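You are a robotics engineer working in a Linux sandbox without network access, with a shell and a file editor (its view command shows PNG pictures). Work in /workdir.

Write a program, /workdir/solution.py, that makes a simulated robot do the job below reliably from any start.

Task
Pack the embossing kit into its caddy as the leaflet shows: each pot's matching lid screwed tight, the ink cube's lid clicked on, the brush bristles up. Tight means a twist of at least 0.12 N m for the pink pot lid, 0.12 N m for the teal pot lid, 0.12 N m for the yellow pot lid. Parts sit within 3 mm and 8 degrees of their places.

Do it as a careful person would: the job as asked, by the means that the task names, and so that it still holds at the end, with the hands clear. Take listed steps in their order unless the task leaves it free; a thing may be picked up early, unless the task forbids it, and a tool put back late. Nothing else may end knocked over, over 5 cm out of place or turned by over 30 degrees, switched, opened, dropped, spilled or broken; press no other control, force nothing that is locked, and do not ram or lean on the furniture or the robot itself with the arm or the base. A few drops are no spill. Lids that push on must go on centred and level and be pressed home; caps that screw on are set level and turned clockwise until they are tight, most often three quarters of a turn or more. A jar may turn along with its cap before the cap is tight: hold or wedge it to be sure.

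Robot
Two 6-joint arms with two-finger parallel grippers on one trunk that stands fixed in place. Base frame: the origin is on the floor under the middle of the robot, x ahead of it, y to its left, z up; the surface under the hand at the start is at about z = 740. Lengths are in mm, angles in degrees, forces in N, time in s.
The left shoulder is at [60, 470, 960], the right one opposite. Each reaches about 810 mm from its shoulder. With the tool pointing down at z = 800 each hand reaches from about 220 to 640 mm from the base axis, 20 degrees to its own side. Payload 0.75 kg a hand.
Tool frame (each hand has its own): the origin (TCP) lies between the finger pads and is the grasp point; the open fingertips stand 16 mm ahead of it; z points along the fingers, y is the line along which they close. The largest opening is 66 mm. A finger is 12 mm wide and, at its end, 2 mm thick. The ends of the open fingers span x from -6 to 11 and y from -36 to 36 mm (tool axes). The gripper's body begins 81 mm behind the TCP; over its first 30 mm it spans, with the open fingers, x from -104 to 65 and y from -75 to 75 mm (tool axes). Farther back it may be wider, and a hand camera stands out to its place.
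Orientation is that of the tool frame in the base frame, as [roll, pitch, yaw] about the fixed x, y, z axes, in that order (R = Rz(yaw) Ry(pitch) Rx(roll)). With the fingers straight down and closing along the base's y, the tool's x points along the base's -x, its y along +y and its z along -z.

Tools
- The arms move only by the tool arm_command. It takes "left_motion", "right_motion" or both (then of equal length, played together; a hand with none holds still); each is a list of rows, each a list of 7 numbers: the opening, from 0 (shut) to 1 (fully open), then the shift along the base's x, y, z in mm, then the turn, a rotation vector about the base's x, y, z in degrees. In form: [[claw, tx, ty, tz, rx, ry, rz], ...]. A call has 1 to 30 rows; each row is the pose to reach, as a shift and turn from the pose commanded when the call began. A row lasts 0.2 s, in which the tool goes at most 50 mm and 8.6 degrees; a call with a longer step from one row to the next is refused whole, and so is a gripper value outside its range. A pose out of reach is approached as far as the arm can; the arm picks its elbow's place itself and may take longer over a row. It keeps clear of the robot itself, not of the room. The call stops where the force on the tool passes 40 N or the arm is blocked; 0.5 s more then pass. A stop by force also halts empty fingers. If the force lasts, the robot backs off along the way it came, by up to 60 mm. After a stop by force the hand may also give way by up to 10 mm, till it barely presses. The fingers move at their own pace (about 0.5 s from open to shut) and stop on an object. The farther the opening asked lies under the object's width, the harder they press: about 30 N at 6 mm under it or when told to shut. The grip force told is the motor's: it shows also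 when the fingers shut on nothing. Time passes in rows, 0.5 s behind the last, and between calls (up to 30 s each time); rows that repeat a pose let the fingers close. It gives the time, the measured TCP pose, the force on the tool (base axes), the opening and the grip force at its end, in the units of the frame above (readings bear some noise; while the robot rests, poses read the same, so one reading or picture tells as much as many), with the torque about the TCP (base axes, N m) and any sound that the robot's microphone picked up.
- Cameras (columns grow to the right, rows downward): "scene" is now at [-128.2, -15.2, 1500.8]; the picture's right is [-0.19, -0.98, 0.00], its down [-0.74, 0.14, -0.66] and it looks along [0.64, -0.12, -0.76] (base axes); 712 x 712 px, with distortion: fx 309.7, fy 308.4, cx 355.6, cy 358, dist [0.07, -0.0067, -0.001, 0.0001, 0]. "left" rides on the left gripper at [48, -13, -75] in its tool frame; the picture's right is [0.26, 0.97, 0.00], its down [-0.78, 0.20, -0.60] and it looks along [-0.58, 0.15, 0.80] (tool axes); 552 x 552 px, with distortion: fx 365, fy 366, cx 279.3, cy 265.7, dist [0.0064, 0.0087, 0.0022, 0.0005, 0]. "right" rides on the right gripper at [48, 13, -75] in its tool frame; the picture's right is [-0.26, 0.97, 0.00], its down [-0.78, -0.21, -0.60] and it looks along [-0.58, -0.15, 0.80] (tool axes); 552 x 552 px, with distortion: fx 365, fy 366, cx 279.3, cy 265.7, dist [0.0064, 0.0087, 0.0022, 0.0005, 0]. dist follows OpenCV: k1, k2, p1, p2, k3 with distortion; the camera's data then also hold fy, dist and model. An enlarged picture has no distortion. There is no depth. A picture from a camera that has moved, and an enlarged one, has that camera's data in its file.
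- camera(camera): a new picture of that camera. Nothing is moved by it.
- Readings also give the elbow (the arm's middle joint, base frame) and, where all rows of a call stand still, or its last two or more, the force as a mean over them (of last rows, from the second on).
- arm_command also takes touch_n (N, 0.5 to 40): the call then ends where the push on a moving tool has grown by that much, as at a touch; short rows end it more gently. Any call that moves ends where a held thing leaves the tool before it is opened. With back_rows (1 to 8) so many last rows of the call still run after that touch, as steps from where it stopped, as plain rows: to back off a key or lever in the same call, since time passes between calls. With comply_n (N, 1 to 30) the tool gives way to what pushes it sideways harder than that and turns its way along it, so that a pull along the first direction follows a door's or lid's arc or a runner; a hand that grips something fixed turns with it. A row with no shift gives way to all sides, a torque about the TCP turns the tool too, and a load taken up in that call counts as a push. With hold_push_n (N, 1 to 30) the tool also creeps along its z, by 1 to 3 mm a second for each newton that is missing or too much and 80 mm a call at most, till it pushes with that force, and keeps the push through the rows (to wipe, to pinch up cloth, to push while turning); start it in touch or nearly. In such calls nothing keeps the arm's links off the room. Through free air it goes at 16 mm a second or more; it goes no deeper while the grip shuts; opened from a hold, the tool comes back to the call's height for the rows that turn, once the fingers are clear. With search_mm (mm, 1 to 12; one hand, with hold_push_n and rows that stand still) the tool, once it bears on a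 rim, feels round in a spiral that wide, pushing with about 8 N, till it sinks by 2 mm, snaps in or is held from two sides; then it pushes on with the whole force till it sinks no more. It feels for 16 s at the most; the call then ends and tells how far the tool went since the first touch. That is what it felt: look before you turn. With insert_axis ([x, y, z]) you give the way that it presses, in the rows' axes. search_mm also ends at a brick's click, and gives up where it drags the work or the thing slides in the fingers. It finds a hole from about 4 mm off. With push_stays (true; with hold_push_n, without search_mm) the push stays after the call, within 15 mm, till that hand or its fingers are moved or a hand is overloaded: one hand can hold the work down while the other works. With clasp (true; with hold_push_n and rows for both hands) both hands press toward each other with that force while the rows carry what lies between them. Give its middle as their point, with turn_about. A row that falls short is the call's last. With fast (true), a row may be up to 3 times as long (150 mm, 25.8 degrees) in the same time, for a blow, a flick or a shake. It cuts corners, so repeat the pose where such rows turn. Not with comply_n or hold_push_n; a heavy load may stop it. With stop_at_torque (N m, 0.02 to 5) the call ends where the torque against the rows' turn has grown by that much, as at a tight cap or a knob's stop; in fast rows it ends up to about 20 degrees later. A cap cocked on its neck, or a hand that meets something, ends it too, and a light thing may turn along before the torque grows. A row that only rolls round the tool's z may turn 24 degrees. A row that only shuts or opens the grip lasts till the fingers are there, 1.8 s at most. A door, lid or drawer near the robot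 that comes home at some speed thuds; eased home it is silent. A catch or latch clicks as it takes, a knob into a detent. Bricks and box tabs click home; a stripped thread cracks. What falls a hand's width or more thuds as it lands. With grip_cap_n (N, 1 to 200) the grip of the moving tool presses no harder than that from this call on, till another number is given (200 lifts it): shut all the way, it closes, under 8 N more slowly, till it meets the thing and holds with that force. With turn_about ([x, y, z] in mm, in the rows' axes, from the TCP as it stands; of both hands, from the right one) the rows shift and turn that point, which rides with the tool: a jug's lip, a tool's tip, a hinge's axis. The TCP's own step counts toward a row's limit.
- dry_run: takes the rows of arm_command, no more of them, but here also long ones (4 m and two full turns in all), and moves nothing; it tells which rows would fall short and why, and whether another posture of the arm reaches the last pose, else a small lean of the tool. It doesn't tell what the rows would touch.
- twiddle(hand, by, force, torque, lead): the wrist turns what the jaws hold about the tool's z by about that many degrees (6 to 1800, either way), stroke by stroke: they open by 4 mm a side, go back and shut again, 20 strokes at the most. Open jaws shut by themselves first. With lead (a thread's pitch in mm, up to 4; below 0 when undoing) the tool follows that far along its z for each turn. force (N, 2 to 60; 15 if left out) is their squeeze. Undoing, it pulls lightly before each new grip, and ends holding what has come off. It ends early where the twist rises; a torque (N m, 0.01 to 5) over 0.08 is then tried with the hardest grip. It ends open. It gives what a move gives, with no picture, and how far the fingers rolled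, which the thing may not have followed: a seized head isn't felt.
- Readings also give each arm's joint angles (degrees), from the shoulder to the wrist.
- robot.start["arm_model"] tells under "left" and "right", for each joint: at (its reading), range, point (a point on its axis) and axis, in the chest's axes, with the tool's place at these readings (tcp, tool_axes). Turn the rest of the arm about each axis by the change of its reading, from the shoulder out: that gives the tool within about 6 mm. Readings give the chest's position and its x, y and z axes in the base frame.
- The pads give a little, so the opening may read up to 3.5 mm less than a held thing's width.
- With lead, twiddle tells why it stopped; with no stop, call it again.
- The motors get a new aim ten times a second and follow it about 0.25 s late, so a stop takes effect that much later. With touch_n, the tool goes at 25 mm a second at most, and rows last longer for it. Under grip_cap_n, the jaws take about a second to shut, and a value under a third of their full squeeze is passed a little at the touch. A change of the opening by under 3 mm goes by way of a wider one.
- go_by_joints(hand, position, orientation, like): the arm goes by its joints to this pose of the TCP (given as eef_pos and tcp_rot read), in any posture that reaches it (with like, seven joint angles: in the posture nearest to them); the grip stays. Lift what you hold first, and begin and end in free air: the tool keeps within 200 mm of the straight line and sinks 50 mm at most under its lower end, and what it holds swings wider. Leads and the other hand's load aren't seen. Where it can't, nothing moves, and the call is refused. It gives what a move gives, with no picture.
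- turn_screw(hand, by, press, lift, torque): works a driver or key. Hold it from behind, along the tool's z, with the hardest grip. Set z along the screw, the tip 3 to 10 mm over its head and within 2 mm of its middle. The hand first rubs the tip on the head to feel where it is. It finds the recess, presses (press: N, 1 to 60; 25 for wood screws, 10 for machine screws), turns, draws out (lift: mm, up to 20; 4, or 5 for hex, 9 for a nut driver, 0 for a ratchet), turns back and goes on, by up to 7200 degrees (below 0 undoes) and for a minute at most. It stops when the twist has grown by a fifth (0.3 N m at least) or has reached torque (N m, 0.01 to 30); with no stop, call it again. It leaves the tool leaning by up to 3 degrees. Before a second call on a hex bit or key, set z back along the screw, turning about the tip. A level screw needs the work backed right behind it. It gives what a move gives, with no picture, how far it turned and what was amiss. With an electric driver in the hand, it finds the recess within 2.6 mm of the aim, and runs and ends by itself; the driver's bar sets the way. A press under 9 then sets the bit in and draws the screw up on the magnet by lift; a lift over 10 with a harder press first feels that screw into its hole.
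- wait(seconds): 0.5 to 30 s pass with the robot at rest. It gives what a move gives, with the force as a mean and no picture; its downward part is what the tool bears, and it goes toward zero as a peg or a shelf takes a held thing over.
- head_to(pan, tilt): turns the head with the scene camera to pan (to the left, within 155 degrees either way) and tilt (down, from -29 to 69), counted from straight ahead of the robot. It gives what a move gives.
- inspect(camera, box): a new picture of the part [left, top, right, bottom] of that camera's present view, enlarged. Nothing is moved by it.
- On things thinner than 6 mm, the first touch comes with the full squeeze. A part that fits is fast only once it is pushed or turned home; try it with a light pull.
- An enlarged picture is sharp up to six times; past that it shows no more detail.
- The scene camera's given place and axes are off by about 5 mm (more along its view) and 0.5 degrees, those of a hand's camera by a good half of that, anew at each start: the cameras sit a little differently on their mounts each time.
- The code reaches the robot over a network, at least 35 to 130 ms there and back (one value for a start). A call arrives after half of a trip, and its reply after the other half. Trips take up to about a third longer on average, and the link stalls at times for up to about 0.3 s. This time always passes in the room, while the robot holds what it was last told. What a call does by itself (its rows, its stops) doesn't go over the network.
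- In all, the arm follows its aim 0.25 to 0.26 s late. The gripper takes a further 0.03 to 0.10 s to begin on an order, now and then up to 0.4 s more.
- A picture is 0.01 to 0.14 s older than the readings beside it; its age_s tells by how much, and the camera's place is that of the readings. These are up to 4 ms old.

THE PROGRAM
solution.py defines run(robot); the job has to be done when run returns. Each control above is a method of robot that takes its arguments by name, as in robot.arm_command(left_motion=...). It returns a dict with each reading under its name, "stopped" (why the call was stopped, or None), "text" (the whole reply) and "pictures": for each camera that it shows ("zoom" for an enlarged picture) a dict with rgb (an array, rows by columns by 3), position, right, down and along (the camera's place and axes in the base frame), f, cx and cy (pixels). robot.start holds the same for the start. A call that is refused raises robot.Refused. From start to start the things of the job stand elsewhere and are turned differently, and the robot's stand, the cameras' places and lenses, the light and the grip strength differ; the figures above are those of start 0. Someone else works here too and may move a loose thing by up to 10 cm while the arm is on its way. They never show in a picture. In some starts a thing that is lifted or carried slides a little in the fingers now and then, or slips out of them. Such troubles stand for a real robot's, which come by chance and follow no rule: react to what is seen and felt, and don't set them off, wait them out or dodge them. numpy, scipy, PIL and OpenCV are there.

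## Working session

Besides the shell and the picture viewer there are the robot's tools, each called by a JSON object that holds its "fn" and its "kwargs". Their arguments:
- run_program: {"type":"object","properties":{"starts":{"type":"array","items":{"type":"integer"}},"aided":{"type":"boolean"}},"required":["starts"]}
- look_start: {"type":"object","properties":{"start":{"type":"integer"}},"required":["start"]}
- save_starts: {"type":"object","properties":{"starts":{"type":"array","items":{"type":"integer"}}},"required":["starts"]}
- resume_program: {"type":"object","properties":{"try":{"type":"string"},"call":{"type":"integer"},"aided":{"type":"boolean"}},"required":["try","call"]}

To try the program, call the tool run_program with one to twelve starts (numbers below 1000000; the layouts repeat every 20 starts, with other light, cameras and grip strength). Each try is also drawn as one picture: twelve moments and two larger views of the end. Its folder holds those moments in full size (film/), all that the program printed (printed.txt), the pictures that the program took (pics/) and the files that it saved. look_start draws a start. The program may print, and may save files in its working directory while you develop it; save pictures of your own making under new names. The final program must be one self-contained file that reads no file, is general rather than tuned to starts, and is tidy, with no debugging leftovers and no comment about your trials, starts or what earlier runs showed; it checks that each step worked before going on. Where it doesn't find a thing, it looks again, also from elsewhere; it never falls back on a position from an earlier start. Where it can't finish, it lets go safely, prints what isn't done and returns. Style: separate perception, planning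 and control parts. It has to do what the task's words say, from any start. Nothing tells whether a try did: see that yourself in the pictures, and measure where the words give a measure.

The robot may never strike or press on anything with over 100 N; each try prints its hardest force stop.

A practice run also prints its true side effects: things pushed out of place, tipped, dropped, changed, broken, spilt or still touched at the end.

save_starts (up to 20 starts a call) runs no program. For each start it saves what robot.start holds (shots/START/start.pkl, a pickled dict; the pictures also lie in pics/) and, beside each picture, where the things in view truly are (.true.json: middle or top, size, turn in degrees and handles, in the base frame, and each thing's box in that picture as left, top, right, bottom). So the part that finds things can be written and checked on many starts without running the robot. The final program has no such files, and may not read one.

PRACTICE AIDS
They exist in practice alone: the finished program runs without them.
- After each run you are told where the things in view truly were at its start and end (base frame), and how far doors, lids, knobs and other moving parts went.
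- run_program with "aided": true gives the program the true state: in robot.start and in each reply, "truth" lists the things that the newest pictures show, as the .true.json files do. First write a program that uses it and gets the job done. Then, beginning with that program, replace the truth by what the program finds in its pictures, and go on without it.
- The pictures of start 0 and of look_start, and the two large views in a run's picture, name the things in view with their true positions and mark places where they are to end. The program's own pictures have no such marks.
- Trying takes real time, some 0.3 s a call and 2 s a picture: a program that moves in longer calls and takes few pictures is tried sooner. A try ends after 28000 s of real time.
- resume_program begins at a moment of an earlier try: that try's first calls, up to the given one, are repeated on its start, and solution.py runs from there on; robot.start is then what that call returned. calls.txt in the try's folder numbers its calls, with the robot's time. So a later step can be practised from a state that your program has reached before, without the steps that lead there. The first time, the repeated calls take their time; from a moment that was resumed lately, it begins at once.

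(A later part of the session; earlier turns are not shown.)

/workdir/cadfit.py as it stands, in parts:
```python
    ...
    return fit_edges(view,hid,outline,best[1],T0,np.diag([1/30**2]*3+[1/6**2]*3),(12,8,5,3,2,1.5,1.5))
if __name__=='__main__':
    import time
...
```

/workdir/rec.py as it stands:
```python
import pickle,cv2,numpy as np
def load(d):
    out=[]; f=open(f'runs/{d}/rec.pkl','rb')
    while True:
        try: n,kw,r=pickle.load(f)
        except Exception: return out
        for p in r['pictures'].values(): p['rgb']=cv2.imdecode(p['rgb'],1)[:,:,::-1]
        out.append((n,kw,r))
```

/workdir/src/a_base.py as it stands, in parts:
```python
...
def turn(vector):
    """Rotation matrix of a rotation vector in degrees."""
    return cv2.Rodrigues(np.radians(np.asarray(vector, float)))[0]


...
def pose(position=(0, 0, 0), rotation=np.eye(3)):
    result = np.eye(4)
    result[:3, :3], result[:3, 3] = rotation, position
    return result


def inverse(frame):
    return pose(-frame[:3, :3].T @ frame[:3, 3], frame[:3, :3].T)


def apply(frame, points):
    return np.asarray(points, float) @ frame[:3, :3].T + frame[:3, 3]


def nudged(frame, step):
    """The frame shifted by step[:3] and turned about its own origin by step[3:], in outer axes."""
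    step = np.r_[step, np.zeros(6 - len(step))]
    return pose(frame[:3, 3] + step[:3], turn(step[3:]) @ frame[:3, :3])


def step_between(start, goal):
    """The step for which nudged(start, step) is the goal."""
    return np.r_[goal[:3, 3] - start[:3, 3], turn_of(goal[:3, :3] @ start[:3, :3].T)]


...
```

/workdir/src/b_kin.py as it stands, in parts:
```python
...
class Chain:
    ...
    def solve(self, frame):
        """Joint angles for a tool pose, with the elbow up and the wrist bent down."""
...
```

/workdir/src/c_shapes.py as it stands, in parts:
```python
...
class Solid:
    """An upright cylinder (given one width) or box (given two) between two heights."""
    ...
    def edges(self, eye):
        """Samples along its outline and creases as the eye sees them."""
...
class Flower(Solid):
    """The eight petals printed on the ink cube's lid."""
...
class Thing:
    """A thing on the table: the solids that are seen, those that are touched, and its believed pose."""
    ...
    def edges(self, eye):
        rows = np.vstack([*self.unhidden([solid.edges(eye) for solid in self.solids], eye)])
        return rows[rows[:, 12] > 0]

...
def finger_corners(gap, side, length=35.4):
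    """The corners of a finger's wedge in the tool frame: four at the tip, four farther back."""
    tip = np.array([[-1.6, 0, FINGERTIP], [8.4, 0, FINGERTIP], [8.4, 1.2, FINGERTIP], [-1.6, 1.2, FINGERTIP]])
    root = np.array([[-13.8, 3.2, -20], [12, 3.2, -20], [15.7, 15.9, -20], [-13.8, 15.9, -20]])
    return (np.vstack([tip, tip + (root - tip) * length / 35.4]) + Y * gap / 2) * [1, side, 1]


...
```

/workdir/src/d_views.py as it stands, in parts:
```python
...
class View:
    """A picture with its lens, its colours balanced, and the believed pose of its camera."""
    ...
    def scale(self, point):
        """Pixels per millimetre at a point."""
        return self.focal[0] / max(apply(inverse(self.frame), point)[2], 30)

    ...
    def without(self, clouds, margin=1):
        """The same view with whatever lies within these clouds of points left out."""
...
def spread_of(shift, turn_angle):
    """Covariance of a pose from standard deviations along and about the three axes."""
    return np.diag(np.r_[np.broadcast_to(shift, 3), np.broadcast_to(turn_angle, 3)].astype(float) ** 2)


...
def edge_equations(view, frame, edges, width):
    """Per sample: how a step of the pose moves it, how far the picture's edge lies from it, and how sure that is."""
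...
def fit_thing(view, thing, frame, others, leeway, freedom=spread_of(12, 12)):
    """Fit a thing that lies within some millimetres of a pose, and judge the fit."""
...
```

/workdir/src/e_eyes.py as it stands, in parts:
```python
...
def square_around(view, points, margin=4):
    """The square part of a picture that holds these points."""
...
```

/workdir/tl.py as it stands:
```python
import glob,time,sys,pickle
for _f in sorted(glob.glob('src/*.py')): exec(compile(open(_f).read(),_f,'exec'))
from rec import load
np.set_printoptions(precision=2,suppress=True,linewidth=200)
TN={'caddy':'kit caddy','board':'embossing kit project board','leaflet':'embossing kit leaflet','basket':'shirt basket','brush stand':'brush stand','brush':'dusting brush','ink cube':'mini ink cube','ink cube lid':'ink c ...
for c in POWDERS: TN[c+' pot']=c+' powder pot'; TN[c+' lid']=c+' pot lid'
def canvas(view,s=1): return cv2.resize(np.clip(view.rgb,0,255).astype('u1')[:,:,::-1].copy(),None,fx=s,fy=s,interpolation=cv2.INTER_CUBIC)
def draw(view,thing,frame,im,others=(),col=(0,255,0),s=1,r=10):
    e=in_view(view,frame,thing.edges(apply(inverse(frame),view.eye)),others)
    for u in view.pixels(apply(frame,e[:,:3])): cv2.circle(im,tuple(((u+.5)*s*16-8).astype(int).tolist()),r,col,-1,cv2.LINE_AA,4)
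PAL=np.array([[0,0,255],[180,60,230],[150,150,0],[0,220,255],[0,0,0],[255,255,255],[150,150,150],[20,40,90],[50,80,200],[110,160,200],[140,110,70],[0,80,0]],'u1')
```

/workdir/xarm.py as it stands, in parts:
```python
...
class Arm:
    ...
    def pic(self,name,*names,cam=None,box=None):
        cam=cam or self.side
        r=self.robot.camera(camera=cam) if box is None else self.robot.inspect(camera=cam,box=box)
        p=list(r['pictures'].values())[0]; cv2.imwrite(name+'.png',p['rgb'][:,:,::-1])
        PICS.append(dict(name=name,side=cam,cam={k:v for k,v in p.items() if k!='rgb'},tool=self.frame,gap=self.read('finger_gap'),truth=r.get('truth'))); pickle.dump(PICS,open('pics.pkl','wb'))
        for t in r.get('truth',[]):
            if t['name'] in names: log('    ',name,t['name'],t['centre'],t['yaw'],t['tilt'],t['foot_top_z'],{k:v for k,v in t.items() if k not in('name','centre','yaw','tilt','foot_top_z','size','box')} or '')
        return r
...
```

View /workdir/v/m.png

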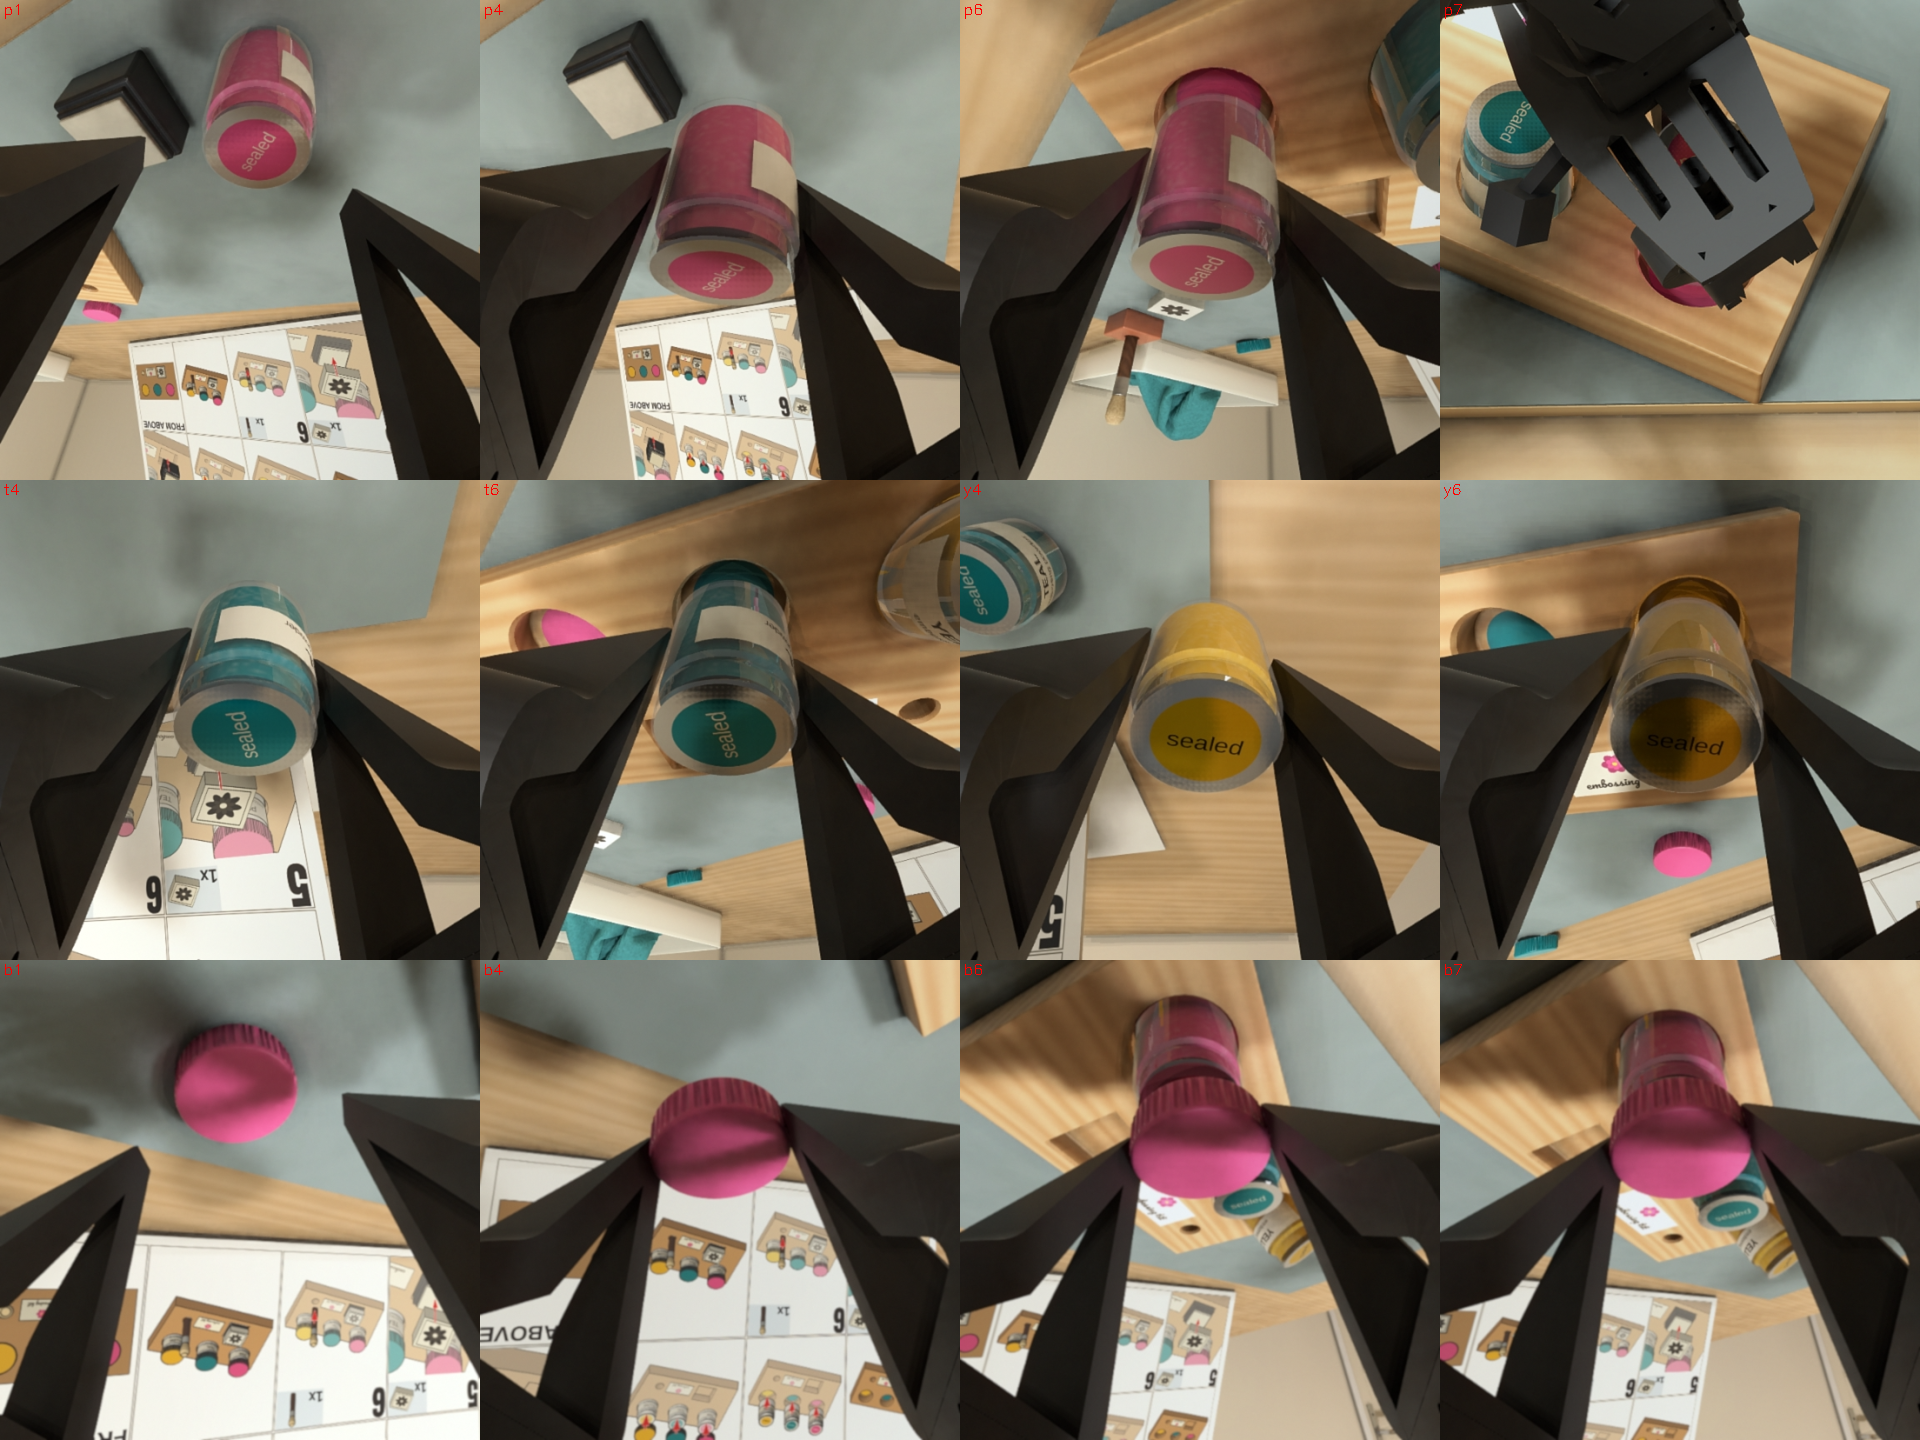

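```bash
cd /workdir && cat > dims.py <<'E'
from tl import *
W=dict(left=np.array([2,-1.35,-1.08]),right=np.array([2.4,2.3,-2.65]))
def fingers(tool,gap): return [apply(tool,finger_corners(gap,s,70)) for s in(1,-1)]
def samples():
    for d in('007','008','009','013'):
        for p in pickle.load(open(f'runs/{d}_start13/pics.pkl','rb')):
            if p['side']=='scene' or not p['truth']: continue
            M=pickle.load(open(f'runs/004_start13/mount_{p["side"]}.pkl','rb')); tool=nudged(p['tool'],-W[p['side']])
            im=cv2.imread(f'runs/{d}_start13/{p["name"]}.png')[:,:,::-1]
            yield d+p['name'],View(dict(p['cam'],rgb=im),tool@M).without(fingers(tool,p['gap']),3),tool,{t['name']:t for t in p['truth']}
def fit_dims(build,g,S,tag):
    keys=list(g); g0=dict(g)
    for wd in (6,5,4,3,3,2,2,2,2,2):
        H=np.eye(len(keys))*.5; b=np.array([g0[k]-g[k] for k in keys])*.5
        T={c:(build(g,c),[build(dict(g,**{k:g[k]+1e-5}),c) for k in keys]) for c in {s['c'] for s in S}}
        for s in S:
            v,f=s['v'],s['f']; eye=apply(inverse(f),v.eye); th,ths=T[s['c']]; E=th.edges(eye)
            A,miss,sure,vis=edge_equations(v,f,E,wd); w=sure*E[:,12]/wd**2
            Es=[t.edges(eye) for t in ths]
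            if any(len(e)!=len(E) for e in Es): continue
            B=np.array([np.sum(((e-E)[:,:3]/1e-5@f[:3,:3].T)*A[:,:3],1) for e in Es]).T
            R=np.linalg.inv(s['sp']); Haa=A.T@(A*w[:,None])+R; ba=A.T@(w*miss)+R@step_between(f,s['f0']); Hab=A.T@(B*w[:,None])
            H+=B.T@(B*w[:,None])-Hab.T@np.linalg.solve(Haa,Hab); b+=B.T@(w*miss)-Hab.T@np.linalg.solve(Haa,ba); s['u']=(Haa,ba,Hab); s['sup']=(sure>.5)@E[:,12]/(vis@E[:,12]+1)
        x=np.linalg.solve(H,b)
        for k,d in zip(keys,x): g[k]+=d
        for s in S: Haa,ba,Hab=s['u']; s['f']=nudged(s['f'],np.linalg.solve(Haa,ba-Hab@x))
    print(tag,len(S),{k:(round(float(g[k]),2),round(float(e),2)) for k,e in zip(keys,np.sqrt(np.diag(np.linalg.inv(H))))},np.mean([s['sup'] for s in S]))
    ims=[]
    for s in sorted(S,key=lambda s:-s['v'].scale(s['f'][:3,3]))[::max(1,len(S)//6)][:6]:
        v=s['v']; th=build(g,s['c']); im=canvas(v,3); draw(v,th,s['f'],im,s=3,r=18); l,t,r,b=np.array(square_around(v,apply(s['f'],th.cage),8))*3
        ims.append(cv2.resize(im[t:b,l:r],(320,320),interpolation=cv2.INTER_AREA))
    return np.hstack(ims+[0*ims[0]]*(6-len(ims)))
def pot(g,c): return Thing('p',[Solid(g['d'],g['lo'],g['hi'],c,weight=.5),Solid(32,37,45,c,weight=0),Solid(g['foil'],g['top']-.4,g['top']-.1,GREY,weight=.6),Solid(g['spot'],g['top']-.1,g['top'],c,weight=1.5)],[Solid(40,0,48)])
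def lid(g,c): return Thing('l',[Solid(g['d'],g['lo'],g['hi'],c)],[Solid(43,0,12)])
def cube(g,c): return Thing('c',[Solid((g['a'],)*2,g['z0'],g['z1'],BLACK),Solid((g['b'],)*2,g['z1'],g['z2'],BLACK),Solid((g['c'],)*2,g['z2'],g['z3'],WHITE,weight=1.5)],[Solid((40,40),0,28.6)])
def clid(g,c): return Thing('c',[Solid((g['a'],)*2,g['z0'],g['z1'],WHITE),Flower(g['f'],g['z1'],g['z1']+.1,BLACK)],[Solid((41,41),0,12)])
def brush(g,c): return Thing('c',[Solid(g['a'],g['z0'],g['z1'],BROWN),Solid(g['b'],g['z1'],g['z2'],GREY),Solid(17,g['z2']+3,97,weight=0)],[Solid(18,0,99)])
JOBS=[('pot',pot,dict(d=36,lo=2.5,hi=37,foil=36,top=48,spot=26.8),{n+' powder pot':c for n,c in POWDERS.items()}),
 ('lid',lid,dict(d=42.6,lo=0,hi=12),{n+' pot lid':c for n,c in POWDERS.items()}),
 ('cube',cube,dict(a=39.6,b=36,c=32,z0=0,z1=21,z2=26,z3=28.6),{'mini ink cube':0}),
 ('clid',clid,dict(a=41,z0=0,z1=12,f=27),{'ink cube lid':0}),
 ('brush',brush,dict(a=13,b=14,z0=0,z1=60,z2=76),{'dusting brush':0})]
if __name__=='__main__':
    V=list(samples()); rows=[]
    for tag,build,g,names in JOBS:
        S=[]
        for nm,v,tool,T in V:
            for n,c in names.items():
                t=T.get(n)
                if not t or t['tilt']>6 or np.linalg.norm(t['centre']-v.eye)>260: continue
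                f=pose(t['centre'],turn(Z*t['yaw'])); rest=t['foot_top_z'][0] in(740,749) or tag=='brush' and t['foot_top_z'][0]==754
                held=np.linalg.norm(t['centre']-tool[:3,3])<(45 if tag=='brush' else 22)
                if not(rest or held) or not rest and (t['foot_top_z'][0]<785 or tag=='lid' and t['centre'][2]<830): continue
                th=build(g,c)
                if rest: f[2,3]=t['foot_top_z'][0]+th.height/2
                sp=spread_of([3,3,.7],[.3,.3,3]) if rest else spread_of(2,4)
                fit=fit_thing(v,th,f,[],3,sp)
                if fit.support>.6 and fit.shown>.7: S.append(dict(v=v,f=fit.frame,f0=f,sp=sp,c=c))
        rows.append(fit_dims(build,g,S,tag))
    cv2.imwrite('v/m.png',np.vstack(rows))
E
time python3 dims.py
```

```text
pot 22 {'d': (37.15, 0.16), 'lo': (5.16, 0.57), 'hi': (37.62, 0.45), 'foil': (35.27, 0.14), 'top': (49.75, 0.37), 'spot': (25.96, 0.1)} 0.8718501800111009
lid 12 {'d': (42.55, 0.23), 'lo': (1.33, 0.59), 'hi': (12.05, 0.53)} 0.9287415448750297
cube 7 {'a': (38.91, 0.19), 'b': (36.66, 0.21), 'c': (32.54, 0.16), 'z0': (-0.25, 0.69), 'z1': (23.04, 0.6), 'z2': (26.03, 0.6), 'z3': (27.9, 0.57)} 0.7599923354794046
clid 7 {'a': (40.48, 0.25), 'z0': (0.51, 0.75), 'z1': (12.53, 0.67), 'f': (27.66, 0.2)} 0.9262612459929558
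brush 4 {'a': (13.4, 0.16), 'b': (13.95, 0.28), 'z0': (0.52, 1.19), 'z1': (59.24, 0.82), 'z2': (76.04, 0.82)} 0.8152356711456149
real	0m10.087s
user	0m10.050s
sys	0m0.319s
```

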